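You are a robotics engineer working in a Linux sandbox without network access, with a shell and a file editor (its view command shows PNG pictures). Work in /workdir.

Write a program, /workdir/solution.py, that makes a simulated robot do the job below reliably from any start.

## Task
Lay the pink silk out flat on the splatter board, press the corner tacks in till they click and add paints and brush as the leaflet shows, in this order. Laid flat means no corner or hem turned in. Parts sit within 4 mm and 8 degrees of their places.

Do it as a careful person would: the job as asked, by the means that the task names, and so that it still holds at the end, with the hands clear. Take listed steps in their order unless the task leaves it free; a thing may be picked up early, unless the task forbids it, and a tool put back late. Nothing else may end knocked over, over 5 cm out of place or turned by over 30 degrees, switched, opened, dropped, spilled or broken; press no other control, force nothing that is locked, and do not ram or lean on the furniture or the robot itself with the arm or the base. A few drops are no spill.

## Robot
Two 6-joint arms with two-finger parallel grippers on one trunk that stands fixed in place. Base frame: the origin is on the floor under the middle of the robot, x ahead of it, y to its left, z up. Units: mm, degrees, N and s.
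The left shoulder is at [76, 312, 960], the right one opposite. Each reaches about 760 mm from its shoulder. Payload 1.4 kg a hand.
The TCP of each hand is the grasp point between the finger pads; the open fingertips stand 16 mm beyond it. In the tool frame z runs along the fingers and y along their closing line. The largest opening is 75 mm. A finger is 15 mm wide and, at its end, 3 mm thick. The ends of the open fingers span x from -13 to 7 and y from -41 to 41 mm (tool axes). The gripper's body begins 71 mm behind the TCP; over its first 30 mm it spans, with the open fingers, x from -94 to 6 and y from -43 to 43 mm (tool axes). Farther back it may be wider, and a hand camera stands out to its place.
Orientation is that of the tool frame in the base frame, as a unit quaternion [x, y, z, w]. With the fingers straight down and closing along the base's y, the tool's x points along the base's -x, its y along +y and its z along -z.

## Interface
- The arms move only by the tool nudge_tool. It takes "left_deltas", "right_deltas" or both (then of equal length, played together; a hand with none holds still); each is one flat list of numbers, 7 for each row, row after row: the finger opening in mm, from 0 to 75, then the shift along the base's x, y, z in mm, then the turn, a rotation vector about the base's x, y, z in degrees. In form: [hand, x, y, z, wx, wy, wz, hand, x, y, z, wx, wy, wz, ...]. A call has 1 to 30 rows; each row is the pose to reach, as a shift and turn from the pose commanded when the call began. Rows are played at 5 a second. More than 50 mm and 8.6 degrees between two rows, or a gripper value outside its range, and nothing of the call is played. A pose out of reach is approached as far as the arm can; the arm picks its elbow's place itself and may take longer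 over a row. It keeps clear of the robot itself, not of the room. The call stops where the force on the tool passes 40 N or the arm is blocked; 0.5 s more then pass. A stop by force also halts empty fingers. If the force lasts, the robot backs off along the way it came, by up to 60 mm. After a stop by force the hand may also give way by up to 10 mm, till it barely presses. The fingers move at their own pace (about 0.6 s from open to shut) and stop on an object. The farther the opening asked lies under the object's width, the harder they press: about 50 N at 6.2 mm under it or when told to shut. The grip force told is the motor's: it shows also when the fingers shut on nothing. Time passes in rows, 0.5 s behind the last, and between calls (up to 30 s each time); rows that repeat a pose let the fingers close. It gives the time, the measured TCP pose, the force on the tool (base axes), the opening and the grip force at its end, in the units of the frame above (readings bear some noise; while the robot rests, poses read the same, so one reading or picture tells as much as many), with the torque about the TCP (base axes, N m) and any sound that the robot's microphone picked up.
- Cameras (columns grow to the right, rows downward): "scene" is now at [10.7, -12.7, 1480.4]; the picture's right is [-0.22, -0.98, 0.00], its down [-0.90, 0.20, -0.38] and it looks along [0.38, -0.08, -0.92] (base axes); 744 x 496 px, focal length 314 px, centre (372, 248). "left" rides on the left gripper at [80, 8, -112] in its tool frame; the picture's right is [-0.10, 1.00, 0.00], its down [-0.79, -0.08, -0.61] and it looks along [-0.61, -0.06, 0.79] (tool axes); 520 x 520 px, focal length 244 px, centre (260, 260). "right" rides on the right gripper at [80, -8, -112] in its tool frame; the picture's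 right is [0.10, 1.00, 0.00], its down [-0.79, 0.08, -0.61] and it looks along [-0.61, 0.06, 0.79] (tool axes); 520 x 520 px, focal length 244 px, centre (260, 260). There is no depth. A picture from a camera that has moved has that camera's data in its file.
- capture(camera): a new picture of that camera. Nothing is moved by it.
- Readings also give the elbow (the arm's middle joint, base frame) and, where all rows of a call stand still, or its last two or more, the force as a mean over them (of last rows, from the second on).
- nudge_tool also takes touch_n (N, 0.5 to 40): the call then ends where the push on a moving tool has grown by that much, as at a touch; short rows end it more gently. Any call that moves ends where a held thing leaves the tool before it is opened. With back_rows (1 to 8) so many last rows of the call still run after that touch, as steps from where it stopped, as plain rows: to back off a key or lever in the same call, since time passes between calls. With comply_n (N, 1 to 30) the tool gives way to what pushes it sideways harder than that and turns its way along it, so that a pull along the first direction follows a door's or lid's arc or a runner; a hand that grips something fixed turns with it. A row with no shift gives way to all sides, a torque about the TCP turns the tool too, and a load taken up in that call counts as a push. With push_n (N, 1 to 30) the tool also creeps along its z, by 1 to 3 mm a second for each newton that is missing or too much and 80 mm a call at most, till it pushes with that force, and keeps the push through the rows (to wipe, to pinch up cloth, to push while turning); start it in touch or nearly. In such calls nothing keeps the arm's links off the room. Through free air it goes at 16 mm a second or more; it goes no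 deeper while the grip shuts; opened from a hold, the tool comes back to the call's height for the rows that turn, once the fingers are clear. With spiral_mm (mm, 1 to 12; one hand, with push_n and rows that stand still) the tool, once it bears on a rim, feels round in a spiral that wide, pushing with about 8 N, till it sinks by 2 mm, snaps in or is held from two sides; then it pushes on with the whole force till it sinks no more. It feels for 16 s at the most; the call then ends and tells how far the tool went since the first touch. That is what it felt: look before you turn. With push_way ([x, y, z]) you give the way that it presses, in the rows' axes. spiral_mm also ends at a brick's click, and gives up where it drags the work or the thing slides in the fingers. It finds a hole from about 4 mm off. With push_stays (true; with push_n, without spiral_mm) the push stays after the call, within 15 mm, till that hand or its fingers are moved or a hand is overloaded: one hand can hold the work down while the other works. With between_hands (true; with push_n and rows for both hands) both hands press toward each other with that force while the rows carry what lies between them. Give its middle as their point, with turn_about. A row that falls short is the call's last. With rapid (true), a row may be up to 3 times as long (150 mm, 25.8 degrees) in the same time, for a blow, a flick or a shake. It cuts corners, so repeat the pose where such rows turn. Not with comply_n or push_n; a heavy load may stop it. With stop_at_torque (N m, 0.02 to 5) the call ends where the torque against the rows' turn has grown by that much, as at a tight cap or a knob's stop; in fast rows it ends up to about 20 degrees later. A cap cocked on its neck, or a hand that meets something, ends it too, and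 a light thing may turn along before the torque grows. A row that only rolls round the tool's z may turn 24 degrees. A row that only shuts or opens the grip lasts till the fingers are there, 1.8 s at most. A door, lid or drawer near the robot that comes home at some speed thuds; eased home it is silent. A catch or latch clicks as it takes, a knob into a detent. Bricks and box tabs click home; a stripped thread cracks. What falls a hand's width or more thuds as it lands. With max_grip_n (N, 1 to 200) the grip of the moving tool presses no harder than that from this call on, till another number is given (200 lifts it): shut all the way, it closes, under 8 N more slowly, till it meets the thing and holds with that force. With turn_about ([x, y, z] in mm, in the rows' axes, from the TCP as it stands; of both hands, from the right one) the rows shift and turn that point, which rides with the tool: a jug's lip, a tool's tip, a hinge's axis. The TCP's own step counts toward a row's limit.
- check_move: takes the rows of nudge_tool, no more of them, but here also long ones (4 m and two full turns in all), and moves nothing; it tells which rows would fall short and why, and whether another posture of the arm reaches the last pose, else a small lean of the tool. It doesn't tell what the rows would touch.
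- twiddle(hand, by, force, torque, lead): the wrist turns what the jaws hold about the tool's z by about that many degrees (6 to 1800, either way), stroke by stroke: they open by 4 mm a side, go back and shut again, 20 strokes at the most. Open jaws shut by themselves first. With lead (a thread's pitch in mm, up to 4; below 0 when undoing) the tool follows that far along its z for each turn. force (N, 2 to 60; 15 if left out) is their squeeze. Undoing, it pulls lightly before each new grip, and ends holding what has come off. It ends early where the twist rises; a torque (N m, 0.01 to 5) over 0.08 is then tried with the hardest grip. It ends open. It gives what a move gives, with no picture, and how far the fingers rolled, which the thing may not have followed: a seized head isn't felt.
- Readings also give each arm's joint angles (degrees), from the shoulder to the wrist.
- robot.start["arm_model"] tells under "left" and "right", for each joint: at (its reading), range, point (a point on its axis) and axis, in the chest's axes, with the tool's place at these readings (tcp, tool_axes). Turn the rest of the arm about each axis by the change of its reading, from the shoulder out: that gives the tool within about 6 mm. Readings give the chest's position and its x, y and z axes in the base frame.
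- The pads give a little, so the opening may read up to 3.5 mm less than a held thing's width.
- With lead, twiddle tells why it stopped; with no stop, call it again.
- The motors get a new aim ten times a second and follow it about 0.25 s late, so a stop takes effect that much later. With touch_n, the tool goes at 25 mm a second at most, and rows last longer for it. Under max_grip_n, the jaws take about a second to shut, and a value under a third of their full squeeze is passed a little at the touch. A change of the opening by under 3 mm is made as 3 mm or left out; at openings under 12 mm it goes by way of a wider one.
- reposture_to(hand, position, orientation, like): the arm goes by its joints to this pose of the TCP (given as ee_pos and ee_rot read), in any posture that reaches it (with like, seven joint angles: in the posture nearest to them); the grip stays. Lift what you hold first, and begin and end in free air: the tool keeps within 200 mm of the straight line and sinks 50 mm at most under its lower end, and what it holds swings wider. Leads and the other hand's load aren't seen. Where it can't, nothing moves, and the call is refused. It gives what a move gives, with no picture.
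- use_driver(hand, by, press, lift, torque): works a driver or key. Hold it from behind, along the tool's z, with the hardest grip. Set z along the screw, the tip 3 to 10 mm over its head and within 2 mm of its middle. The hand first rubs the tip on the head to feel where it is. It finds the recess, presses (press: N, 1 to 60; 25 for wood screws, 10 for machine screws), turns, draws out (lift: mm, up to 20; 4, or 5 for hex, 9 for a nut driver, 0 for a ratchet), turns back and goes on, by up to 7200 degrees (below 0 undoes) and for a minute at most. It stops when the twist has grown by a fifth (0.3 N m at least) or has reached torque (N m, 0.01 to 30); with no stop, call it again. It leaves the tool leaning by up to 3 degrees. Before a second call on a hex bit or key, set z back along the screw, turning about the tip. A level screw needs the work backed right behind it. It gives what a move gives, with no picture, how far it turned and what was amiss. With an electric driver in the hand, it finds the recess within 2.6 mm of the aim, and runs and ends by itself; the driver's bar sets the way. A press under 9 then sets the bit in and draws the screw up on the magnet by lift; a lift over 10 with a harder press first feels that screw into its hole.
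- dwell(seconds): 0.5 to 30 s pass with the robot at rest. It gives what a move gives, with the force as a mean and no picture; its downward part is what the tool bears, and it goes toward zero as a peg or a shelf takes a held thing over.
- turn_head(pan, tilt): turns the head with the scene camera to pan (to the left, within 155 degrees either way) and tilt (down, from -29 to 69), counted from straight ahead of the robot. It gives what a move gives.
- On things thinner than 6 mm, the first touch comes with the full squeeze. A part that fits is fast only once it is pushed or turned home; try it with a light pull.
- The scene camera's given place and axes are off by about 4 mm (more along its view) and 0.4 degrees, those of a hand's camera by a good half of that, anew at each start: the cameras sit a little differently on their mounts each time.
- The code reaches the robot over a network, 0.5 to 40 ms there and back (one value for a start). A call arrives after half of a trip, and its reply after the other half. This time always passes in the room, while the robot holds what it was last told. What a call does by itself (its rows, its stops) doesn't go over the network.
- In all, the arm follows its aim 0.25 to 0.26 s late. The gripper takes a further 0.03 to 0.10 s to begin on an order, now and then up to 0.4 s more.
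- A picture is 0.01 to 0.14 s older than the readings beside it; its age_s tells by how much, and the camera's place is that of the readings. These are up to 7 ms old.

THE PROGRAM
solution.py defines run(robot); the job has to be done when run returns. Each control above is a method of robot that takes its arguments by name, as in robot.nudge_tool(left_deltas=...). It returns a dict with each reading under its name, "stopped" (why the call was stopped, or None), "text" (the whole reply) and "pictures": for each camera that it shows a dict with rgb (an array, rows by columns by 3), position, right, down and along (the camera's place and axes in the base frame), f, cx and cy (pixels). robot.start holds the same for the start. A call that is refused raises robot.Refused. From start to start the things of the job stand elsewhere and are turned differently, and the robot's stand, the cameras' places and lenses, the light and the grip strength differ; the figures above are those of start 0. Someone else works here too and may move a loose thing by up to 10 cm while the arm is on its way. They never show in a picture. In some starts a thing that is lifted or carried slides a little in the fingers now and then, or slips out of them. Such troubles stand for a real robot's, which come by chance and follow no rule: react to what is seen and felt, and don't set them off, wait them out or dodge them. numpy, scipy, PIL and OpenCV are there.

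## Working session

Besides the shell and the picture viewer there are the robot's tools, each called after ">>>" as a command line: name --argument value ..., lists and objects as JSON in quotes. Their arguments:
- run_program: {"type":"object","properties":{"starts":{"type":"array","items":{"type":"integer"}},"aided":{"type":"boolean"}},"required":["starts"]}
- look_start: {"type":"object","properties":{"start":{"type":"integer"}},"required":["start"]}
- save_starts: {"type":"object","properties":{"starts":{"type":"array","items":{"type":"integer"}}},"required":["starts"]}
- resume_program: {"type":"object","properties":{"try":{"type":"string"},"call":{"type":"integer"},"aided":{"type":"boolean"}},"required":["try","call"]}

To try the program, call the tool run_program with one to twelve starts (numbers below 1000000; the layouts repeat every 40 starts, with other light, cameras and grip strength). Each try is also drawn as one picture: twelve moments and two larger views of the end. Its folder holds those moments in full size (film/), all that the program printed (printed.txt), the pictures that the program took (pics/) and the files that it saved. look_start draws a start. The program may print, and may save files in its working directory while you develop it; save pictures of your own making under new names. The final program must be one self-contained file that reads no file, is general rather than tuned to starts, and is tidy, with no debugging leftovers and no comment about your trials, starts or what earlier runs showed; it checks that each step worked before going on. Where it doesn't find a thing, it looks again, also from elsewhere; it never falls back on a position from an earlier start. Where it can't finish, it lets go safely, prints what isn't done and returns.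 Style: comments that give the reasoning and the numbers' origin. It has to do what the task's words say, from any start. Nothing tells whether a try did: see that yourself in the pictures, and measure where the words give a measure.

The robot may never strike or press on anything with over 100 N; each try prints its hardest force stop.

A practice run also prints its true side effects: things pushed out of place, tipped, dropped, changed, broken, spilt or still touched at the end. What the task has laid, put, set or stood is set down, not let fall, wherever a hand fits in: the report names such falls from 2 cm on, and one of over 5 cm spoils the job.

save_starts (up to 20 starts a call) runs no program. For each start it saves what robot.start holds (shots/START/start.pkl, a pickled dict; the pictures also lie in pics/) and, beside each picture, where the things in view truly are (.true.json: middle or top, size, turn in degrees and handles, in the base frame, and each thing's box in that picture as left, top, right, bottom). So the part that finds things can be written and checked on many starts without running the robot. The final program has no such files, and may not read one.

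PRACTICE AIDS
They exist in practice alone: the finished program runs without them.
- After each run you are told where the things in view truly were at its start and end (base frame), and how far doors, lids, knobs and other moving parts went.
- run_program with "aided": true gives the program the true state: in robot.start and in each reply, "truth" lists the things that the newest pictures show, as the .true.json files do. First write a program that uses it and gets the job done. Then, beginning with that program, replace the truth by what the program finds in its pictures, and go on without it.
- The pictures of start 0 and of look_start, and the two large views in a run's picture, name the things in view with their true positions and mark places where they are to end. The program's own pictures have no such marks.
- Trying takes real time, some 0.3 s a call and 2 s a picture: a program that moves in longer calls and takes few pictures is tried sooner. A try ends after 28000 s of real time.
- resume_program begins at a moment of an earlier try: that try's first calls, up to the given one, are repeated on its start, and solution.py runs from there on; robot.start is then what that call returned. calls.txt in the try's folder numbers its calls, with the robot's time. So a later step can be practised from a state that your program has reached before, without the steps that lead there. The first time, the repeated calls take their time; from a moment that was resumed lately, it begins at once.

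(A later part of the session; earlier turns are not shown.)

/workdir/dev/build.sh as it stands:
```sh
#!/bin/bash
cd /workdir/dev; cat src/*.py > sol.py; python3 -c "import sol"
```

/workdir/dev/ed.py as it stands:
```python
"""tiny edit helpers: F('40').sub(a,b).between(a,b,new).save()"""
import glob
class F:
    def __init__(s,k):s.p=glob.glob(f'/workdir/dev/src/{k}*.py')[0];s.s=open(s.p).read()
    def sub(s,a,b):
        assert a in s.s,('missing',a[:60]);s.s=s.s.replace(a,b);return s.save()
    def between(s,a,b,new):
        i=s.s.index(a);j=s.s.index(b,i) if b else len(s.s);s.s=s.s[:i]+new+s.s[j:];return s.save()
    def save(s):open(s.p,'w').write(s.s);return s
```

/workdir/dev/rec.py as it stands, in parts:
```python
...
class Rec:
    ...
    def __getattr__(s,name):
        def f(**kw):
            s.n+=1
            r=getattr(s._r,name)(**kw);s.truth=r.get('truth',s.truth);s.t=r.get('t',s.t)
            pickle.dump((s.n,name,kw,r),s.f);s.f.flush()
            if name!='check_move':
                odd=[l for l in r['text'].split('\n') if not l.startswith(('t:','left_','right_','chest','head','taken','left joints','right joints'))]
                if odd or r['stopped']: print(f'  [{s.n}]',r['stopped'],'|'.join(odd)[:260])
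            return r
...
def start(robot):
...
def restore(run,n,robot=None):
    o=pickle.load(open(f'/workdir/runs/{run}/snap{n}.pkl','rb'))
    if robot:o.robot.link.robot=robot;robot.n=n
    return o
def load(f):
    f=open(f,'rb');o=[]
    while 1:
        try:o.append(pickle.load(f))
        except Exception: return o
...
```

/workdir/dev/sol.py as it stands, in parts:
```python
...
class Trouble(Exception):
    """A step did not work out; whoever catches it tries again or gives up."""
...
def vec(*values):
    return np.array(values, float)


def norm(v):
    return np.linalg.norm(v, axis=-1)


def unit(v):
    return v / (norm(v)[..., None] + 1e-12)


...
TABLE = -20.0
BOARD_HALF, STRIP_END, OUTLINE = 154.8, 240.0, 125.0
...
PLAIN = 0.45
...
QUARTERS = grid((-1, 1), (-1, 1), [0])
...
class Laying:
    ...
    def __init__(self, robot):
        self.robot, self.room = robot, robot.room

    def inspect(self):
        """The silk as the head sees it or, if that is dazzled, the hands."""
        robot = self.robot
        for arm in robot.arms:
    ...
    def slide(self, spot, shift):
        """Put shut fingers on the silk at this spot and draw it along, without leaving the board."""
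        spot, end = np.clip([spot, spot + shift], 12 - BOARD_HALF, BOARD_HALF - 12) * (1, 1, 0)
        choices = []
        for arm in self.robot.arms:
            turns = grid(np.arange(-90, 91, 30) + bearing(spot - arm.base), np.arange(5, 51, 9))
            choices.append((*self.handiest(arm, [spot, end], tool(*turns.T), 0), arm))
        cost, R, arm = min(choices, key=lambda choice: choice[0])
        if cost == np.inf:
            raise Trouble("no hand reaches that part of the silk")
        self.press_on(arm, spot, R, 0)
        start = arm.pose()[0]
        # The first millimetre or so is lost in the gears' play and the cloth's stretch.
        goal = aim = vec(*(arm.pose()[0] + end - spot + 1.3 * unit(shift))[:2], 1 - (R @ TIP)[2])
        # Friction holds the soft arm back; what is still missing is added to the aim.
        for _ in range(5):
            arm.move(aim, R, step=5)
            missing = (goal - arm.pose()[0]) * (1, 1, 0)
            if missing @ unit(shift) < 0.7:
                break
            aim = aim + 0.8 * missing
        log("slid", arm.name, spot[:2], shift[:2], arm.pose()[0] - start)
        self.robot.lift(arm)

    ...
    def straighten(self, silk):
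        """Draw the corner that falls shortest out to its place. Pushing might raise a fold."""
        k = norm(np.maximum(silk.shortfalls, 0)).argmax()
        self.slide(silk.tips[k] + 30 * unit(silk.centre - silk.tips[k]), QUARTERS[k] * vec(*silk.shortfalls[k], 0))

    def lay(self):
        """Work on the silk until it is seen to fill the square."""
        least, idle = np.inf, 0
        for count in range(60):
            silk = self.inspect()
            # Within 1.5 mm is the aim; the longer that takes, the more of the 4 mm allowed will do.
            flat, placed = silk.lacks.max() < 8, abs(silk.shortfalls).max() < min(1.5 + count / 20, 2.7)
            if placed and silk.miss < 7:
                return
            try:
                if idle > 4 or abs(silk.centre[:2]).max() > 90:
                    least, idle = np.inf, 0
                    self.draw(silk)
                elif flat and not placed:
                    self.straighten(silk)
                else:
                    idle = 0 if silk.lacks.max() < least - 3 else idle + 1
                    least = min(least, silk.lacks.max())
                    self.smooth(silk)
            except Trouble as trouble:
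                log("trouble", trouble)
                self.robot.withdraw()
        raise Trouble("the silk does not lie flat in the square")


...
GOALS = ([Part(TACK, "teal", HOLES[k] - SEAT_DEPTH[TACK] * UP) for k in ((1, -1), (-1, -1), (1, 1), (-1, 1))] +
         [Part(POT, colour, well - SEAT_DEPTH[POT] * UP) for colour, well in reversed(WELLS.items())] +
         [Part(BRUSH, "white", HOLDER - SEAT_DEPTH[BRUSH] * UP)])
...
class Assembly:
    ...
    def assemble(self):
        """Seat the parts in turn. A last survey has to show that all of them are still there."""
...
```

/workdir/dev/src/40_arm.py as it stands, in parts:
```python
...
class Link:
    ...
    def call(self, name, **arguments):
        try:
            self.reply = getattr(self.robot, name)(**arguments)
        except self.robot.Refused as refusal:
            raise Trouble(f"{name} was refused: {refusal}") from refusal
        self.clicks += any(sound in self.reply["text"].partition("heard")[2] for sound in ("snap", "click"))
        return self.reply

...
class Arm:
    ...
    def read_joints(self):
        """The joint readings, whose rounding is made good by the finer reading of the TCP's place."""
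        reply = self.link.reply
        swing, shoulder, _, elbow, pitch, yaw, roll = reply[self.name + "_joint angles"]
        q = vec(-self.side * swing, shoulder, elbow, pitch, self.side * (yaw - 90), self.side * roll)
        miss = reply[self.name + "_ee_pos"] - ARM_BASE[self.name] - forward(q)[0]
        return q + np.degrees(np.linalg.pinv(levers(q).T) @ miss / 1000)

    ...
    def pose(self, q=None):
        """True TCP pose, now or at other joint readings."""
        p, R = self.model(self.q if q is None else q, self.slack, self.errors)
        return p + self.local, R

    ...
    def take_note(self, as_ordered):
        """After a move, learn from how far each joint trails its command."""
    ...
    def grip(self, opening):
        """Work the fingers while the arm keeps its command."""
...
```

```bash
cd /workdir/dev; python3 - <<'E'
from ed import F
F('60').sub('''        self.robot, self.room = robot, robot.room

''','''        self.robot, self.room = robot, robot.room
        self.nudged = None              # the corner that was just moved a little
        self.losses = np.zeros((4, 2))  # what such a move at each corner is known to miss

''').between('''        k = norm(np.maximum(silk.shortfalls, 0)).argmax()''','''    def lay(''','''        short = silk.shortfalls
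        # Landing and lifting, the soft arm drags the silk by a few mm, and at one corner always the same way.
        if self.nudged is not None:
            self.losses[self.nudged] = np.clip(self.losses[self.nudged] + 0.7 * short[self.nudged], -5, 5)
        k = norm(np.maximum(short, 0)).argmax()
        self.slide(silk.tips[k] + 30 * unit(silk.centre - silk.tips[k]), QUARTERS[k] * vec(*short[k] + self.losses[k], 0))
        self.nudged = k if norm(short[k]) < 8 else None

''').sub('''        spot, end = np.clip([spot, spot + shift], 12 - BOARD_HALF, BOARD_HALF - 12) * (1, 1, 0)
        choices = []
''','''        spot, end = np.clip([spot, spot + shift], 12 - BOARD_HALF, BOARD_HALF - 12) * (1, 1, 0)
        self.nudged, choices = None, []
''').sub('''        start = arm.pose()[0]
''','').sub(''', arm.pose()[0] - start)''',')')
E
./build.sh; cd ..; cat > solution.py <<'E'
import sys,traceback; sys.path.insert(0,'/workdir/dev')
import rec,sol
def run(robot):
    robot=rec.start(robot)
    try:
        a=rec.restore('026_start17',79,robot);a.robot.link.reply=robot.start;a.room.tried=[]
        for arm in a.robot.arms:arm.take_note(False)
        sol.GOALS[:]=sol.GOALS[:4];a.room.placed=sol.GOALS[:3]
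        a.assemble()
    except Exception: sol.log(traceback.format_exc()[-700:])
E
cp solution.py dev/stub_resume.py
```

```text
(no output)
```

>>> resume_program --try "026_start17" --call 283 --aided true

```text
start 17: the program ran to its end; ended at 605 s after 128 calls; force stops 1, the hardest at 257 N; side effects: none; picture: runs/028_start17/film.png
truly, at the start (base frame, mm): pink silk middle [363.0, -341.0, 757.0], its own corners [[389.0, -279.0, 740.0], [402.0, -408.0, 740.0], [293.0, -440.0, 740.0], [297.0, -228.0, 742.0]], 43% lying open; splatter board top [400.0, -40.0, 760.0], turned -90.0 degrees; red paint pot middle [595.0, 200.0, 760.0], turned -155.0 degrees; blue paint pot middle [446.0, 228.0, 760.0], turned 170.0 degrees; black paint pot middle [406.0, 317.0, 760.0], turned 119.0 degrees; yellow paint pot middle [552.0, 278.0, 760.0], turned 36.0 degrees; white splatter brush middle [464.0, 417.0, 754.0], turned -91.0 degrees; silk tack middle [211.0, 185.0, 759.0], turned -85.0 degrees; silk tack middle [244.0, 416.0, 759.0], turned 117.0 degrees; silk tack middle [313.0, 437.0, 759.0], turned 94.0 degrees; silk tack middle [281.0, 221.0, 759.0], turned -77.0 degrees; tack block middle [290.0, 305.0, 749.0], turned -90.0 degrees; brush rest middle [458.0, 417.0, 747.0], turned -91.0 degrees
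truly, at the end (base frame, mm): pink silk middle [400.0, -39.0, 761.0], its own corners [[523.0, 85.0, 760.0], [525.0, -162.0, 760.0], [278.0, -162.0, 760.0], [277.0, 85.0, 761.0]], 100% lying open; splatter board top [400.0, -40.0, 760.0], turned -90.0 degrees; red paint pot middle [595.0, 200.0, 760.0], turned -155.0 degrees; blue paint pot middle [446.0, 228.0, 760.0], turned 170.0 degrees; black paint pot middle [406.0, 317.0, 760.0], turned 119.0 degrees; yellow paint pot middle [552.0, 278.0, 760.0], turned 36.0 degrees; white splatter brush middle [464.0, 417.0, 754.0], turned -91.0 degrees; silk tack middle [269.0, -135.0, 768.0], turned -6.0 degrees; silk tack middle [269.0, 55.0, 768.0], turned 109.0 degrees; silk tack middle [531.0, -135.0, 768.0], turned 72.0 degrees; silk tack middle [531.0, 55.0, 768.0], turned -127.0 degrees; tack block middle [290.0, 305.0, 749.0], turned -90.0 degrees; brush rest middle [458.0, 417.0, 747.0], turned -91.0 degrees
```

```bash
cd /workdir; dev/o '028*' 220 100 | grep -v 'found <.*pot\|found <brush'
```

```text
== 028_start17
[95 453s] examined 2 <tack [-43.6 481.1 -22.9] tilt 3@-34 q0.88 err [-0.6 -0.9 0.1] t0> [4. 3. 0.5]
[95 453s] plan 4.51 left 5.0 [-131. 95. 9.] [0. 0. 1.]
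[98 459s] before pick <tack [-41.2 482.8 -23. ] tilt 3@-33 q1.00 err [-0.2 -0.2 -0. ] t0> [2.4 1.7 -0.1]
[103 462s] before pick <tack [-39.9 482.2 -23.1] tilt 4@-26 q1.00 err [0.1 -0.8 -0.1] t0> [1.2 -0.7 -0.1]
 [107] stopped in row 1 (left hand): the force on the tool passed its limit at 257 N (the readings are from after the stop); the commanded pose is now the measured one stops so far: 1, the hardest at 257 N|stopped in row
[107 466s] gripped 20.4 [15.9 5.8 13.7] <tack [-39.9 482.2 -23.1] tilt 4@-26 q0.89 err [-16.9 -6.8 -22.1] t10>
[107 466s] TROUBLE the tack is not properly in the fingers
 [108] None stops so far: 1, the hardest at 257 N
 [109] None stops so far: 1, the hardest at 257 N
 [110] None stops so far: 1, the hardest at 257 N
 [111] None stops so far: 1, the hardest at 257 N
 [112] None stops so far: 1, the hardest at 257 N
 [113] None stops so far: 1, the hardest at 257 N
 [114] None stops so far: 1, the hardest at 257 N
 [115] None stops so far: 1, the hardest at 257 N
 [116] None stops so far: 1, the hardest at 257 N
 [117] None stops so far: 1, the hardest at 257 N
 [118] None stops so far: 1, the hardest at 257 N
 [119] None stops so far: 1, the hardest at 257 N
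 [121] None stops so far: 1, the hardest at 257 N
 [122] None stops so far: 1, the hardest at 257 N
 [124] None stops so far: 1, the hardest at 257 N
 [126] None stops so far: 1, the hardest at 257 N
 [128] None stops so far: 1, the hardest at 257 N
 [129] None stops so far: 1, the hardest at 257 N
 [131] None stops so far: 1, the hardest at 257 N
 [133] None stops so far: 1, the hardest at 257 N
 [135] None stops so far: 1, the hardest at 257 N
 [137] None stops so far: 1, the hardest at 257 N
[138 510s] found <tack [-48. 469.8 -3.5] tilt 34@-175 q0.91 err [-0. -1.2 0.5] t35>
[138 510s] seated <tack [130.7 -95. 7.9] tilt 1@-152 q0.99 err [-0.3 -0. -0.1] t0>
[138 510s] seated <tack [-130.9 -95.2 7.6] tilt 0@-118 q0.88 err [0.1 -0.2 -0.4] t0>
[138 510s] seated <tack [131. 94.9 7.4] tilt 1@-119 q0.90 err [0. -0.1 -0.6] t0>
 [139] None stops so far: 1, the hardest at 257 N
 [141] None stops so far: 1, the hardest at 257 N
[142 523s] examined 2 <tack [-48.2 470.3 -3.1] tilt 34@-174 q0.83 err [-0.2 -0.7 0.9] t35> [-0.1 0.4 0.4]
[142 523s] plan 6.76 left -15.0 [-131. 95. 9.] [0. 0. 1.]
 [144] None stops so far: 1, the hardest at 257 N
[145 528s] before pick <tack [-47.8 469.7 -2.9] tilt 34@-174 q0.92 err [0.2 -1.3 1.1] t35> [0.3 -0.7 0.2]
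 [146] None stops so far: 1, the hardest at 257 N
 [147] None stops so far: 1, the hardest at 257 N
 [148] None stops so far: 1, the hardest at 257 N
 [149] None stops so far: 1, the hardest at 257 N
[150 531s] before pick <tack [-47.8 470.2 -2.7] tilt 33@-175 q0.87 err [0.2 -0.8 1.3] t35> [0. 0.4 0.2]
 [151] None stops so far: 1, the hardest at 257 N
 [152] None stops so far: 1, the hardest at 257 N
 [153] None stops so far: 1, the hardest at 257 N
 [154] None stops so far: 1, the hardest at 257 N
 [155] None stops so far: 1, the hardest at 257 N
 [156] None stops so far: 1, the hardest at 257 N
[156 536s] gripped 15.6 [-2.4 -0.4 -2. ] <tack [-47.8 470.2 -2.7] tilt 33@-175 q0.91 err [0.2 0.2 1.3] t35>
 [157] None stops so far: 1, the hardest at 257 N
 [158] None stops so far: 1, the hardest at 257 N
 [160] None stops so far: 1, the hardest at 257 N
 [161] None stops so far: 1, the hardest at 257 N
[164 549s] held <tack [-129.3 92.1 57.4] tilt 3@-160 q0.83 err [-0.3 0.1 0.4] t4> <tack [-129.4 92. 57.3] tilt 4@-143 q0.79 err [-0.4 0. 0.3] t4> 15.6
 [165] None stops so far: 1, the hardest at 257 N
[167 550s] held <tack [-135.4 96.9 28.2] tilt 1@-139 q0.81 err [-0.4 -0.1 0.2] t2> <tack [-135.5 97. 28.1] tilt 2@-171 q0.83 err [-0.5 -0. 0.1] t2> 15.6
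 [168] None stops so far: 1, the hardest at 257 N
 [169] None stops so far: 1, the hardest at 257 N
 [170] None stops so far: 1, the hardest at 257 N
 [171] None stops so far: 1, the hardest at 257 N
 [172] None stops so far: 1, the hardest at 257 N
 [173] None stops so far: 1, the hardest at 257 N
 [174] None stops so far: 1, the hardest at 257 N
 [175] None stops so far: 1, the hardest at 257 N
 [176] None stops so far: 1, the hardest at 257 N
 [177] None stops so far: 1, the hardest at 257 N
 [178] None stops so far: 1, the hardest at 257 N
[178 560s] down [0.1 -0.3 -0.4] [0.8 -0.7 4.2] <tack [-130.9 94.7 8.6] tilt 0@5 q0.00 err [0.1 -0.3 -0.4] t1>
 [179] None stops so far: 1, the hardest at 257 N
 [180] None stops so far: 1, the hardest at 257 N
 [181] None heard: snap|stops so far: 1, the hardest at 257 N
[181 563s] pressed 15 [2.3 0.5 15.3] True <tack [-129.9 94.2 5.3] tilt 0@164 q0.00 err [1.1 -0.8 -2.7] t1>
 [182] None stops so far: 1, the hardest at 257 N
 [183] None stops so far: 1, the hardest at 257 N
 [184] None stops so far: 1, the hardest at 257 N
 [185] None stops so far: 1, the hardest at 257 N
[187 567s] seated <tack [-130.9 94.8 7.6] tilt 1@-100 q0.86 err [0.1 -0.2 -0.4] t0>
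 [188] None stops so far: 1, the hardest at 257 N
 [189] None stops so far: 1, the hardest at 257 N
 [191] None stops so far: 1, the hardest at 257 N
 [193] None stops so far: 1, the hardest at 257 N
 [195] None stops so far: 1, the hardest at 257 N
 [197] None stops so far: 1, the hardest at 257 N
 [198] None stops so far: 1, the hardest at 257 N
 [200] None stops so far: 1, the hardest at 257 N
 [202] None stops so far: 1, the hardest at 257 N
 [204] None stops so far: 1, the hardest at 257 N
 [206] None stops so far: 1, the hardest at 257 N
```

```bash
cd /workdir; sed -i "s/('t:','left_'/('stops so far','t:','left_'/" dev/rec.py; cd dev; python3 - <<'E'
import rec,sol
from sol import *
R=rec.load('/workdir/runs/028_start17/replies.pkl')
for n,name,kw,r in R:
    if 103<=n<=110:
        t=[t for t in r['truth'] if t['name']=='silk tack' and t['centre'][1]>300]
        print(n,name,len(kw.get('left_deltas',[]))//7,r.get('t'),r.get('left_ee_pos'),r.get('left_ft_force'),r.get('left_gripper_width'),r.get('left_grasp_force'),[(x['centre'],x['tilt']) for x in t])
        if n==107:print(r['text'][:420],'...',r['text'][-300:])
E
sed -n '305,314p' ../runs/028_start17/calls.txt | cut -c1-120; wc -l ../runs/028_start17/calls.txt; cd ..; python3 dev/pic.py a 028_start17 2 1 98 103
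```

```text
103 capture 0 None None None None None [([360.0, 443.0, 737.0], 0)]
104 nudge_tool 3 463.4 [356.4, 443.9, 761.9] [-1.4, -0.3, 0.8] 36.0 0.0 [([360.0, 443.0, 737.0], 0)]
105 nudge_tool 1 464.1 [358.6, 445.0, 758.1] [-1.2, 0.5, 1.6] 36.0 0.0 [([361.0, 444.0, 737.0], 0)]
106 nudge_tool 1 464.8 [357.7, 443.6, 758.0] [1.1, 0.3, -0.4] 36.0 0.1 [([361.0, 444.0, 737.0], 0)]
107 nudge_tool 1 465.9 [373.4, 449.1, 772.4] [2.0, -0.5, 6.1] 20.4 0.1 [([377.0, 449.0, 759.0], 10)]
t: 465.9
left_ee_pos: [373.4, 449.1, 772.4]
left_ee_rot: [0.267, 0.963, 0.017, 0.019]
left_ft_force: [2.0, -0.5, 6.1]
left_mean force: [0.94, 0.15, 3.59]
left_wrist_torque: [-0.01, -0.04, -0.03]
left_gripper_width: 20.4
left_grasp_force: 0.1
left_joint angles: [-19.6, 34.5, 0.0, 109.9, 32.7, 90.4, -50.6]
left_elbow: [220.0, 356.9, 1177.8]
right_ee_pos: [202.1, -506.2, 999.8]
right_ee_rot: [0.46, 0.886, -0.022, 0.043] ...  axes: [[1.0, 0.0, 0.0001], [0.0, 1.0, 0.0001], [-0.0001, -0.0001, 1.0]]
head pan, tilt: [-0.1, 57.9]
stops so far: 1, the hardest at 257 N
stopped in row 1 (left hand): the force on the tool passed its limit at 257 N (the readings are from after the stop); the commanded pose is now the measured one
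108 nudge_tool 2 466.9 [363.6, 447.9, 773.8] [3.9, -0.2, 2.4] 15.4 49.7 [([368.0, 447.0, 759.0], 10)]
109 nudge_tool 2 467.8 [364.0, 446.2, 772.5] [0.3, -1.0, 12.5] 15.4 50.0 [([368.0, 446.0, 759.0], 9)]
110 nudge_tool 2 468.7 [363.9, 446.5, 772.6] [0.9, 0.1, 9.7] 15.4 50.4 [([368.0, 446.0, 759.0], 9)]
305 461.3 s nudge_tool
306 462.0 s nudge_tool
307 462.1 s capture
308 463.4 s nudge_tool
309 464.1 s nudge_tool
310 464.8 s nudge_tool
311 465.9 s nudge_tool
312 466.9 s nudge_tool
313 467.8 s nudge_tool
314 468.7 s nudge_tool
411 ../runs/028_start17/calls.txt
```

View /workdir/v/a.png

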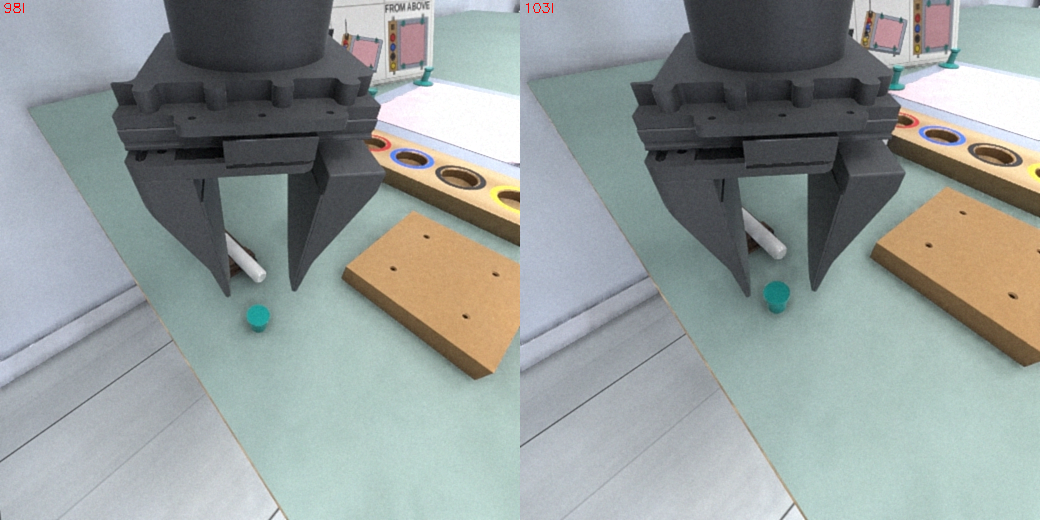

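```bash
cd /workdir; cat > solution.py <<'E'
import sys,traceback; sys.path.insert(0,'/workdir/dev')
import rec,sol
def run(robot):
    robot=rec.start(robot)
    def go(rows,**k):
        r=robot.nudge_tool(left_deltas=sum([[float(x) for x in w]+[0,0,0] for w in rows],[]),**k)
        t=[t for t in r['truth'] if t['name']=='silk tack' and t['centre'][1]>300]
        print(r['t'],r['left_ee_pos'],r['left_ft_force'],r['left_gripper_width'],r['left_grasp_force'],[(x['centre'],x['tilt']) for x in t])
    try:
        go([[0,0,0,0]],max_grip_n=3)
        go([[0,0,0,0]]*3)
        for k in range(6): go([[0,0,0,2],[0,0,0,4],[0,0,0,6]])
    except Exception: sol.log(traceback.format_exc()[-700:])
E
```

```text
(no output)
```

>>> resume_program --try "028_start17" --call 310 --aided true

```text
start 17: the program ran to its end; ended at 476 s after 8 calls; force stops 0; side effects: none; picture: runs/029_start17/film.png
truly, at the start (base frame, mm): pink silk middle [363.0, -341.0, 757.0], its own corners [[389.0, -279.0, 740.0], [402.0, -408.0, 740.0], [293.0, -440.0, 740.0], [297.0, -228.0, 742.0]], 43% lying open; splatter board top [400.0, -40.0, 760.0], turned -90.0 degrees; red paint pot middle [595.0, 200.0, 760.0], turned -155.0 degrees; blue paint pot middle [446.0, 228.0, 760.0], turned 170.0 degrees; black paint pot middle [406.0, 317.0, 760.0], turned 119.0 degrees; yellow paint pot middle [552.0, 278.0, 760.0], turned 36.0 degrees; white splatter brush middle [464.0, 417.0, 754.0], turned -91.0 degrees; silk tack middle [211.0, 185.0, 759.0], turned -85.0 degrees; silk tack middle [244.0, 416.0, 759.0], turned 117.0 degrees; silk tack middle [313.0, 437.0, 759.0], turned 94.0 degrees; silk tack middle [281.0, 221.0, 759.0], turned -77.0 degrees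; tack block middle [290.0, 305.0, 749.0], turned -90.0 degrees; brush rest middle [458.0, 417.0, 747.0], turned -91.0 degrees
truly, at the end (base frame, mm): pink silk middle [400.0, -39.0, 761.0], its own corners [[523.0, 85.0, 760.0], [525.0, -162.0, 760.0], [278.0, -162.0, 760.0], [277.0, 85.0, 761.0]], 100% lying open; splatter board top [400.0, -40.0, 760.0], turned -90.0 degrees; red paint pot middle [595.0, 200.0, 760.0], turned -155.0 degrees; blue paint pot middle [446.0, 228.0, 760.0], turned 170.0 degrees; black paint pot middle [406.0, 317.0, 760.0], turned 119.0 degrees; yellow paint pot middle [552.0, 278.0, 760.0], turned 36.0 degrees; white splatter brush middle [465.0, 416.0, 754.0], turned -91.0 degrees; silk tack middle [269.0, -135.0, 768.0], turned -6.0 degrees; silk tack middle [381.0, 445.0, 756.0], turned 28.0 degrees; silk tack middle [531.0, -135.0, 768.0], turned 72.0 degrees; silk tack middle [531.0, 55.0, 768.0], turned -127.0 degrees; brush rest middle [459.0, 417.0, 747.0], turned -91.0 degrees; tack block middle [290.0, 305.0, 749.0], turned -90.0 degrees
```

```bash
cd /workdir; dev/o '029*' 220 100
```

```text
== 029_start17
468.0 [369.0, 454.7, 777.2] [0.9, -0.2, 7.2] 0.0 0.2 [([386.0, 449.0, 756.0], 33)]
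469.1 [368.9, 454.6, 777.2] [1.2, 0.4, 7.6] 0.0 0.3 [([386.0, 449.0, 756.0], 33)]
470.2 [368.6, 454.0, 777.0] [0.9, 0.1, 5.8] 0.0 0.4 [([386.0, 449.0, 756.0], 33)]
471.3 [363.6, 449.9, 777.0] [1.0, 0.4, 0.8] 0.0 0.1 [([384.0, 447.0, 756.0], 35)]
472.5 [359.1, 446.5, 777.2] [0.9, 1.0, -0.3] 0.0 0.0 [([381.0, 445.0, 756.0], 35)]
473.6 [356.9, 446.1, 781.0] [0.7, 0.2, 0.3] 0.0 0.1 [([381.0, 445.0, 756.0], 35)]
474.7 [353.8, 444.1, 785.9] [-0.2, 0.2, 0.1] 0.0 0.0 [([381.0, 445.0, 756.0], 35)]
475.8 [354.0, 443.8, 791.9] [-1.0, -0.5, -0.3] 0.0 0.0 [([381.0, 445.0, 756.0], 35)]
```

```bash
cd /workdir; sed -i 's/        go(\[\[0,0,0,0\]\],max_grip_n=3)/        go([[36,0,0,5],[36,0,0,10]]);go([[36,0,0,2]]);go([[0,0,0,0]],max_grip_n=3)/' solution.py; grep -c 'go(\[\[36' solution.py
```

```text
1
```

>>> resume_program --try "028_start17" --call 310 --aided true

```text
start 17: the program ran to its end; ended at 477 s after 10 calls; force stops 0; side effects: tack on the floor; picture: runs/030_start17/film.png
truly, at the start (base frame, mm): pink silk middle [363.0, -341.0, 757.0], its own corners [[389.0, -279.0, 740.0], [402.0, -408.0, 740.0], [293.0, -440.0, 740.0], [297.0, -228.0, 742.0]], 43% lying open; splatter board top [400.0, -40.0, 760.0], turned -90.0 degrees; red paint pot middle [595.0, 200.0, 760.0], turned -155.0 degrees; blue paint pot middle [446.0, 228.0, 760.0], turned 170.0 degrees; black paint pot middle [406.0, 317.0, 760.0], turned 119.0 degrees; yellow paint pot middle [552.0, 278.0, 760.0], turned 36.0 degrees; white splatter brush middle [464.0, 417.0, 754.0], turned -91.0 degrees; silk tack middle [211.0, 185.0, 759.0], turned -85.0 degrees; silk tack middle [244.0, 416.0, 759.0], turned 117.0 degrees; silk tack middle [313.0, 437.0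, 759.0], turned 94.0 degrees; silk tack middle [281.0, 221.0, 759.0], turned -77.0 degrees; tack block middle [290.0, 305.0, 749.0], turned -90.0 degrees; brush rest middle [458.0, 417.0, 747.0], turned -91.0 degrees
truly, at the end (base frame, mm): pink silk middle [400.0, -39.0, 761.0], its own corners [[523.0, 85.0, 760.0], [525.0, -162.0, 760.0], [278.0, -162.0, 760.0], [277.0, 85.0, 761.0]], 100% lying open; splatter board top [400.0, -40.0, 760.0], turned -90.0 degrees; red paint pot middle [595.0, 200.0, 760.0], turned -155.0 degrees; blue paint pot middle [446.0, 228.0, 760.0], turned 170.0 degrees; black paint pot middle [406.0, 317.0, 760.0], turned 119.0 degrees; yellow paint pot middle [552.0, 278.0, 760.0], turned 36.0 degrees; white splatter brush middle [464.0, 417.0, 754.0], turned -91.0 degrees; silk tack middle [269.0, -135.0, 768.0], turned -6.0 degrees; silk tack middle [544.0, 829.0, 16.0], turned -27.0 degrees; silk tack middle [531.0, -135.0, 768.0], turned 72.0 degrees; silk tack middle [531.0, 55.0, 768.0], turned -127.0 degrees; brush rest middle [458.0, 417.0, 747.0], turned -91.0 degrees; tack block middle [290.0, 305.0, 749.0], turned -90.0 degrees
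```

```bash
cd /workdir; dev/o '030*' 220 100
```

```text
== 030_start17
465.8 [357.4, 443.7, 766.1] [1.2, 0.1, -0.6] 36.0 0.1 [([362.0, 444.0, 737.0], 0)]
466.5 [357.2, 443.7, 768.1] [1.3, 0.8, -0.8] 36.0 0.1 [([362.0, 444.0, 737.0], 0)]
 [3] None heard: thud, thud
469.2 [354.0, 443.1, 769.3] [1.0, 0.5, -0.1] 0.0 11.3 [([559.0, 768.0, 16.0], 114)]
470.3 [354.0, 443.1, 769.3] [-0.1, -0.6, -1.4] 0.0 10.7 [([550.0, 827.0, 16.0], 114)]
471.5 [354.3, 443.1, 773.5] [0.4, 0.6, -1.3] 0.0 11.0 [([544.0, 829.0, 16.0], 114)]
472.6 [353.2, 442.9, 779.2] [0.2, 0.1, -0.2] 0.0 11.4 [([544.0, 829.0, 16.0], 114)]
473.7 [353.3, 443.7, 785.2] [0.6, 0.2, -0.4] 0.0 11.1 [([544.0, 829.0, 16.0], 114)]
474.8 [354.2, 443.1, 791.2] [0.7, 0.5, -0.7] 0.0 11.3 [([544.0, 829.0, 16.0], 114)]
476.0 [353.2, 442.8, 797.2] [-0.2, 0.1, -0.9] 0.0 11.3 [([544.0, 829.0, 16.0], 114)]
477.1 [354.8, 442.4, 802.4] [-0.1, 0.3, -1.6] 0.0 11.0 [([544.0, 829.0, 16.0], 114)]
```

```bash
cd /workdir; cd dev; python3 - <<'E'
from ed import F
F('40').between('    def grip(self, opening):','        self.q = self.read_joints()\n\n\n','''    def grip(self, opening, most=200):
        """Work the fingers, with at most so many newtons, while the arm keeps its command."""
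        self.opening, row = opening, [float(opening)] + [0.0] * 6
        if self.link.call("nudge_tool", max_grip_n=most, **{self.name + "_deltas": row})["stopped"]:
            self.take_note(False)
''')
F('30').sub('''    @property
    def girth(self):''','''    @property
    def stuck(self):
        return self.foot[2] < TABLE - 8

    @property
    def girth(self):''').sub("0.2 * (part.foot[2] < TABLE - 8))","0.2 * part.stuck)")
F('70').sub('''        arm.grip(0)
        log("gripped"''','''        if part.stuck:
            # It comes free with a jerk, which a hard grip would pass on to the arm.
            arm.grip(0, most=3)
            raise Trouble(f"the {part.name} is stuck in the table")
        arm.grip(0)
        log("gripped"''').sub('''            if seen.quality < PLAIN:
                raise Trouble(f"the {part.name} is no longer''','''            if seen.quality < PLAIN - 0.1:  # so close and aslant, glints take more of the silhouette
                raise Trouble(f"the {part.name} is no longer''')
E
./build.sh; tail -12 src/40_arm.py; python3 -c "import sol"; python3 -m pyflakes sol.py 2>&1 | grep -v "'log'" | head; cp stub_full.py ../solution.py
```

```text
            if norm(self.pose()[0] - p) < within:
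                break
            self.move(p, R)

    def grip(self, opening, most=200):
        """Work the fingers, with at most so many newtons, while the arm keeps its command."""
        self.opening, row = opening, [float(opening)] + [0.0] * 6
        if self.link.call("nudge_tool", max_grip_n=most, **{self.name + "_deltas": row})["stopped"]:
            self.take_note(False)
        self.q = self.read_joints()


python3.13: No module named pyflakes
```

>>> run_program --starts '[75,62,48,73,54,50,69,63]' --aided true

```text
start 75: the program ran to its end; ended at 945 s after 599 calls; force stops 0; side effects: none; picture: runs/031_start75/film.png
truly, at the start (base frame, mm): pink silk middle [313.0, -341.0, 757.0], its own corners [[339.0, -279.0, 740.0], [352.0, -409.0, 740.0], [243.0, -441.0, 740.0], [247.0, -228.0, 742.0]], 43% lying open; splatter board top [350.0, -40.0, 760.0], turned -90.0 degrees; red paint pot middle [375.0, 296.0, 760.0], turned 99.0 degrees; blue paint pot middle [524.0, 359.0, 760.0], turned -112.0 degrees; black paint pot middle [180.0, 433.0, 760.0], turned 143.0 degrees; yellow paint pot middle [461.0, 272.0, 760.0], turned -41.0 degrees; white splatter brush middle [432.0, 416.0, 754.0], turned -95.0 degrees; silk tack middle [332.0, 221.0, 759.0], turned -142.0 degrees; silk tack middle [335.0, 365.0, 759.0], turned 1.0 degrees; silk tack middle [184.0, 204.0, 758.0], turned -93.0 degrees; silk tack middle [258.0, 429.0, 759.0], turned -44.0 degrees; tack block middle [240.0, 305.0, 749.0], turned -90.0 degrees; brush rest middle [426.0, 417.0, 747.0], turned -95.0 degrees
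truly, at the end (base frame, mm): pink silk middle [350.0, -40.0, 760.0], its own corners [[473.0, 84.0, 760.0], [474.0, -164.0, 760.0], [226.0, -164.0, 760.0], [227.0, 85.0, 761.0]], 100% lying open; splatter board top [350.0, -40.0, 760.0], turned -90.0 degrees; red paint pot middle [375.0, 296.0, 760.0], turned 99.0 degrees; blue paint pot middle [524.0, 359.0, 760.0], turned -112.0 degrees; black paint pot middle [180.0, 433.0, 760.0], turned 143.0 degrees; yellow paint pot middle [461.0, 272.0, 760.0], turned -41.0 degrees; white splatter brush middle [432.0, 416.0, 754.0], turned -95.0 degrees; silk tack middle [219.0, -135.0, 768.0], turned -120.0 degrees; silk tack middle [481.0, -135.0, 768.0], turned -86.0 degrees; silk tack middle [184.0, 204.0, 758.0], turned -93.0 degrees; silk tack middle [481.0, 55.0, 768.0], turned -148.0 degrees; tack block middle [240.0, 305.0, 749.0], turned -90.0 degrees; brush rest middle [426.0, 417.0, 747.0], turned -95.0 degrees

start 62: the program ran to its end; ended at 1056 s after 679 calls; force stops 1, the hardest at 40 N; side effects: tack on the floor; tack does not stay where it was left; picture: runs/031_start62/film.png
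truly, at the start (base frame, mm): pink silk middle [413.0, -341.0, 757.0], its own corners [[439.0, -279.0, 740.0], [452.0, -408.0, 740.0], [343.0, -440.0, 740.0], [347.0, -228.0, 742.0]], 43% lying open; splatter board top [450.0, -40.0, 760.0], turned -90.0 degrees; red paint pot middle [512.0, 247.0, 760.0], turned 67.0 degrees; blue paint pot middle [382.0, 474.0, 760.0], turned 56.0 degrees; black paint pot middle [510.0, 361.0, 760.0], turned 5.0 degrees; yellow paint pot middle [318.0, 438.0, 760.0], turned 169.0 degrees; white splatter brush middle [506.0, 423.0, 754.0], turned -80.0 degrees; silk tack middle [254.0, 385.0, 759.0], turned 93.0 degrees; silk tack middle [269.0, 267.0, 756.0], turned -21.0 degrees; silk tack middle [335.0, 228.0, 755.0], turned -15.0 degrees; silk tack middle [451.0, 274.0, 759.0], turned 94.0 degrees; tack block middle [340.0, 305.0, 749.0], turned -90.0 degrees; brush rest middle [500.0, 422.0, 747.0], turned -80.0 degrees
truly, at the end (base frame, mm): pink silk middle [451.0, -39.0, 761.0], its own corners [[575.0, 84.0, 760.0], [574.0, -164.0, 760.0], [326.0, -162.0, 760.0], [328.0, 86.0, 763.0]], 100% lying open; splatter board top [450.0, -40.0, 760.0], turned -90.0 degrees; red paint pot middle [512.0, 247.0, 760.0], turned 67.0 degrees; blue paint pot middle [382.0, 474.0, 760.0], turned 56.0 degrees; black paint pot middle [510.0, 361.0, 760.0], turned 5.0 degrees; yellow paint pot middle [318.0, 438.0, 760.0], turned 169.0 degrees; white splatter brush middle [506.0, 423.0, 754.0], turned -80.0 degrees; silk tack middle [319.0, -135.0, 768.0], turned 72.0 degrees; silk tack middle [581.0, 55.0, 768.0], turned -173.0 degrees; silk tack middle [581.0, -135.0, 768.0], turned 115.0 degrees; tack block middle [340.0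, 305.0, 749.0], turned -90.0 degrees; brush rest middle [500.0, 422.0, 747.0], turned -80.0 degrees

start 48: the program ran to its end; ended at 1184 s after 783 calls; force stops 1, the hardest at 40 N; side effects: tack on the floor; tack does not stay where it was left; picture: runs/031_start48/film.png
truly, at the start (base frame, mm): pink silk middle [363.0, -341.0, 757.0], its own corners [[389.0, -279.0, 740.0], [402.0, -408.0, 740.0], [293.0, -440.0, 740.0], [297.0, -228.0, 742.0]], 43% lying open; splatter board top [400.0, -40.0, 760.0], turned -90.0 degrees; red paint pot middle [242.0, 426.0, 760.0], turned -167.0 degrees; blue paint pot middle [504.0, 349.0, 760.0], turned 61.0 degrees; black paint pot middle [430.0, 284.0, 760.0], turned 164.0 degrees; yellow paint pot middle [558.0, 221.0, 760.0], turned -23.0 degrees; white splatter brush middle [403.0, 418.0, 754.0], turned -89.0 degrees; silk tack middle [354.0, 213.0, 757.0], turned -54.0 degrees; silk tack middle [407.0, 357.0, 759.0], turned -134.0 degrees; silk tack middle [227.0, 365.0, 756.0], turned -20.0 degrees; silk tack middle [481.0, 477.0, 759.0], turned -93.0 degrees; tack block middle [290.0, 313.0, 749.0], turned -96.0 degrees; brush rest middle [397.0, 419.0, 747.0], turned -89.0 degrees
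truly, at the end (base frame, mm): pink silk middle [414.0, -43.0, 760.0], its own corners [[521.0, 95.0, 760.0], [553.0, -152.0, 761.0], [306.0, -181.0, 760.0], [276.0, 65.0, 762.0]], 100% lying open; splatter board top [400.0, -40.0, 760.0], turned -90.0 degrees; red paint pot middle [242.0, 426.0, 760.0], turned -167.0 degrees; blue paint pot middle [504.0, 349.0, 760.0], turned 61.0 degrees; black paint pot middle [430.0, 284.0, 760.0], turned 164.0 degrees; yellow paint pot middle [558.0, 221.0, 760.0], turned -23.0 degrees; white splatter brush middle [403.0, 418.0, 754.0], turned -89.0 degrees; silk tack middle [531.0, 55.0, 768.0], turned -56.0 degrees; silk tack middle [269.0, -135.0, 768.0], turned 160.0 degrees; silk tack middle [531.0, -135.0, 768.0], turned -169.0 degrees; tack block middle [290.0, 313.0, 749.0], turned -96.0 degrees; brush rest middle [397.0, 419.0, 747.0], turned -89.0 degrees

start 73: the program ran to its end; ended at 1547 s after 1035 calls; force stops 0; side effects: none; picture: runs/031_start73/film.png
truly, at the start (base frame, mm): pink silk middle [363.0, -391.0, 757.0], its own corners [[389.0, -329.0, 740.0], [402.0, -459.0, 740.0], [293.0, -491.0, 740.0], [297.0, -278.0, 742.0]], 43% lying open; splatter board top [400.0, -90.0, 760.0], turned -90.0 degrees; red paint pot middle [445.0, 275.0, 760.0], turned 114.0 degrees; blue paint pot middle [430.0, 203.0, 760.0], turned 61.0 degrees; black paint pot middle [335.0, 418.0, 760.0], turned -169.0 degrees; yellow paint pot middle [526.0, 306.0, 760.0], turned -96.0 degrees; white splatter brush middle [474.0, 384.0, 754.0], turned -95.0 degrees; silk tack middle [233.0, 358.0, 759.0], turned -2.0 degrees; silk tack middle [337.0, 164.0, 757.0], turned 26.0 degrees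; silk tack middle [490.0, 163.0, 757.0], turned -168.0 degrees; silk tack middle [209.0, 279.0, 759.0], turned -78.0 degrees; tack block middle [290.0, 255.0, 749.0], turned -90.0 degrees; brush rest middle [468.0, 385.0, 747.0], turned -95.0 degrees
truly, at the end (base frame, mm): pink silk middle [400.0, -91.0, 761.0], its own corners [[522.0, 35.0, 760.0], [525.0, -213.0, 760.0], [277.0, -215.0, 760.0], [277.0, 34.0, 760.0]], 100% lying open; splatter board top [400.0, -90.0, 760.0], turned -90.0 degrees; red paint pot middle [455.0, 109.0, 769.0], turned 63.0 degrees; blue paint pot middle [396.0, 108.0, 769.0], turned 55.0 degrees; black paint pot middle [339.0, 109.0, 769.0], turned -169.0 degrees; yellow paint pot middle [286.0, 106.0, 773.0], turned -92.0 degrees; white splatter brush middle [474.0, 384.0, 754.0], turned -95.0 degrees; silk tack middle [531.0, 5.0, 768.0], turned -106.0 degrees; silk tack middle [531.0, -185.0, 768.0], turned -85.0 degrees; silk tack middle [269.0, -185.0, 768.0], turned 100.0 degrees; silk tack middle [269.0, 5.0, 768.0], turned -67.0 degrees; tack block middle [290.0, 255.0, 749.0], turned -90.0 degrees; brush rest middle [468.0, 385.0, 747.0], turned -95.0 degrees

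start 54: the program ran to its end; ended at 882 s after 651 calls; force stops 0; side effects: none; picture: runs/031_start54/film.png
truly, at the start (base frame, mm): pink silk middle [463.0, -341.0, 757.0], its own corners [[489.0, -279.0, 740.0], [502.0, -409.0, 740.0], [393.0, -441.0, 740.0], [397.0, -228.0, 742.0]], 43% lying open; splatter board top [500.0, -40.0, 760.0], turned -90.0 degrees; red paint pot middle [601.0, 308.0, 760.0], turned 90.0 degrees; blue paint pot middle [497.0, 256.0, 760.0], turned -94.0 degrees; black paint pot middle [344.0, 406.0, 760.0], turned -92.0 degrees; yellow paint pot middle [764.0, 307.0, 760.0], turned -173.0 degrees; white splatter brush middle [615.0, 446.0, 754.0], turned -98.0 degrees; silk tack middle [434.0, 456.0, 759.0], turned -18.0 degrees; silk tack middle [495.0, 317.0, 759.0], turned -31.0 degrees; silk tack middle [400.0, 214.0, 757.0], turned -107.0 degrees; silk tack middle [305.0, 319.0, 759.0], turned -85.0 degrees; tack block middle [390.0, 305.0, 749.0], turned -90.0 degrees; brush rest middle [609.0, 448.0, 747.0], turned -98.0 degrees
truly, at the end (base frame, mm): pink silk middle [499.0, -41.0, 761.0], its own corners [[623.0, 83.0, 760.0], [622.0, -164.0, 760.0], [375.0, -164.0, 760.0], [377.0, 84.0, 761.0]], 100% lying open; splatter board top [500.0, -40.0, 760.0], turned -90.0 degrees; red paint pot middle [555.0, 159.0, 769.0], turned 100.0 degrees; blue paint pot middle [497.0, 159.0, 769.0], turned -94.0 degrees; black paint pot middle [439.0, 158.0, 769.0], turned -172.0 degrees; yellow paint pot middle [381.0, 158.0, 769.0], turned -168.0 degrees; white splatter brush middle [617.0, 157.0, 841.0], turned -148.0 degrees; silk tack middle [369.0, -135.0, 768.0], turned -99.0 degrees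; silk tack middle [631.0, 55.0, 768.0], turned -52.0 degrees; silk tack middle [369.0, 55.0, 768.0], turned -48.0 degrees; silk tack middle [631.0, -135.0, 768.0], turned -124.0 degrees; tack block middle [390.0, 305.0, 749.0], turned -90.0 degrees

start 50: the program ran to its end; ended at 855 s after 633 calls; force stops 0; side effects: none; picture: runs/031_start50/film.png
truly, at the start (base frame, mm): pink silk middle [413.0, -341.0, 757.0], its own corners [[439.0, -279.0, 740.0], [452.0, -408.0, 740.0], [343.0, -440.0, 740.0], [347.0, -228.0, 742.0]], 43% lying open; splatter board top [450.0, -40.0, 760.0], turned -90.0 degrees; red paint pot middle [596.0, 338.0, 760.0], turned -150.0 degrees; blue paint pot middle [551.0, 257.0, 760.0], turned 49.0 degrees; black paint pot middle [317.0, 473.0, 760.0], turned 168.0 degrees; yellow paint pot middle [324.0, 218.0, 760.0], turned -1.0 degrees; white splatter brush middle [469.0, 409.0, 754.0], turned -95.0 degrees; silk tack middle [482.0, 214.0, 757.0], turned 107.0 degrees; silk tack middle [340.0, 337.0, 764.0], turned 92.0 degrees; silk tack middle [443.0, 321.0, 759.0], turned 21.0 degrees; silk tack middle [659.0, 398.0, 759.0], turned -101.0 degrees; tack block middle [313.0, 308.0, 749.0], turned -88.0 degrees; brush rest middle [463.0, 411.0, 747.0], turned -95.0 degrees
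truly, at the end (base frame, mm): pink silk middle [450.0, -39.0, 761.0], its own corners [[574.0, 86.0, 760.0], [573.0, -162.0, 760.0], [326.0, -164.0, 760.0], [326.0, 85.0, 761.0]], 100% lying open; splatter board top [450.0, -40.0, 760.0], turned -90.0 degrees; red paint pot middle [505.0, 158.0, 769.0], turned -175.0 degrees; blue paint pot middle [447.0, 159.0, 769.0], turned 54.0 degrees; black paint pot middle [390.0, 158.0, 769.0], turned 118.0 degrees; yellow paint pot middle [330.0, 158.0, 769.0], turned 89.0 degrees; white splatter brush middle [567.0, 157.0, 841.0], turned -124.0 degrees; silk tack middle [581.0, -135.0, 768.0], turned 25.0 degrees; silk tack middle [319.0, 55.0, 768.0], turned 12.0 degrees; silk tack middle [319.0, -135.0, 768.0], turned -55.0 degrees; silk tack middle [581.0, 55.0, 768.0], turned 172.0 degrees; tack block middle [314.0, 308.0, 749.0], turned -88.0 degrees; brush rest middle [463.0, 410.0, 747.0], turned -95.0 degrees

start 69: the program ran to its end; ended at 1010 s after 727 calls; force stops 1, the hardest at 267 N; side effects: none; picture: runs/031_start69/film.png
truly, at the start (base frame, mm): pink silk middle [313.0, -441.0, 757.0], its own corners [[339.0, -379.0, 740.0], [352.0, -509.0, 740.0], [243.0, -541.0, 740.0], [247.0, -328.0, 742.0]], 43% lying open; splatter board top [350.0, -140.0, 760.0], turned -90.0 degrees; red paint pot middle [521.0, 253.0, 760.0], turned -92.0 degrees; blue paint pot middle [418.0, 169.0, 760.0], turned -94.0 degrees; black paint pot middle [351.0, 365.0, 760.0], turned -178.0 degrees; yellow paint pot middle [490.0, 190.0, 760.0], turned 40.0 degrees; white splatter brush middle [388.0, 296.0, 754.0], turned -88.0 degrees; silk tack middle [216.0, 345.0, 759.0],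 turned 46.0 degrees; silk tack middle [356.0, 226.0, 759.0], turned -74.0 degrees; silk tack middle [350.0, 144.0, 759.0], turned -16.0 degrees; silk tack middle [242.0, 115.0, 757.0], turned 174.0 degrees; brush rest middle [382.0, 296.0, 747.0], turned -88.0 degrees; tack block middle [240.0, 205.0, 749.0], turned -90.0 degrees
truly, at the end (base frame, mm): pink silk middle [351.0, -139.0, 760.0], its own corners [[474.0, -16.0, 760.0], [474.0, -263.0, 760.0], [227.0, -262.0, 760.0], [227.0, -15.0, 760.0]], 100% lying open; splatter board top [350.0, -140.0, 760.0], turned -90.0 degrees; red paint pot middle [405.0, 58.0, 769.0], turned -127.0 degrees; blue paint pot middle [347.0, 59.0, 769.0], turned -111.0 degrees; black paint pot middle [289.0, 59.0, 769.0], turned 99.0 degrees; yellow paint pot middle [231.0, 58.0, 769.0], turned 45.0 degrees; white splatter brush middle [469.0, 58.0, 841.0], turned -125.0 degrees; silk tack middle [219.0, -235.0, 768.0], turned 86.0 degrees; silk tack middle [219.0, -45.0, 768.0], turned -4.0 degrees; silk tack middle [481.0, -235.0, 768.0], turned -40.0 degrees; silk tack middle [481.0, -45.0, 768.0], turned 103.0 degrees; brush rest middle [382.0, 296.0, 747.0], turned -88.0 degrees; tack block middle [240.0, 205.0, 749.0], turned -90.0 degrees

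start 63: the program ran to its end; ended at 1126 s after 798 calls; force stops 1, the hardest at 42 N; side effects: none; picture: runs/031_start63/film.png
truly, at the start (base frame, mm): pink silk middle [463.0, -341.0, 757.0], its own corners [[489.0, -279.0, 740.0], [502.0, -408.0, 740.0], [393.0, -440.0, 740.0], [397.0, -228.0, 742.0]], 43% lying open; splatter board top [500.0, -40.0, 760.0], turned -90.0 degrees; red paint pot middle [543.0, 463.0, 760.0], turned 178.0 degrees; blue paint pot middle [506.0, 266.0, 760.0], turned -40.0 degrees; black paint pot middle [644.0, 333.0, 760.0], turned 149.0 degrees; yellow paint pot middle [633.0, 219.0, 760.0], turned -173.0 degrees; white splatter brush middle [623.0, 400.0, 754.0], turned -82.0 degrees; silk tack middle [574.0, 287.0, 759.0], turned 154.0 degrees; silk tack middle [394.0, 455.0, 759.0], turned 161.0 degrees; silk tack middle [381.0, 216.0, 756.0], turned 106.0 degrees; silk tack middle [462.0, 436.0, 759.0], turned -172.0 degrees; tack block middle [390.0, 305.0, 749.0], turned -90.0 degrees
truly, at the end (base frame, mm): pink silk middle [500.0, -39.0, 761.0], its own corners [[624.0, 83.0, 760.0], [623.0, -164.0, 760.0], [376.0, -162.0, 760.0], [377.0, 85.0, 761.0]], 100% lying open; splatter board top [500.0, -40.0, 760.0], turned -90.0 degrees; red paint pot middle [555.0, 158.0, 769.0], turned -95.0 degrees; blue paint pot middle [497.0, 158.0, 769.0], turned -40.0 degrees; black paint pot middle [438.0, 158.0, 769.0], turned 145.0 degrees; yellow paint pot middle [381.0, 159.0, 769.0], turned -49.0 degrees; white splatter brush middle [618.0, 158.0, 841.0], turned -105.0 degrees; silk tack middle [631.0, 55.0, 768.0], turned 118.0 degrees; silk tack middle [369.0, -135.0, 768.0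], turned 67.0 degrees; silk tack middle [369.0, 55.0, 768.0], turned 159.0 degrees; silk tack middle [631.0, -135.0, 768.0], turned 99.0 degrees; tack block middle [390.0, 305.0, 749.0], turned -90.0 degrees
```

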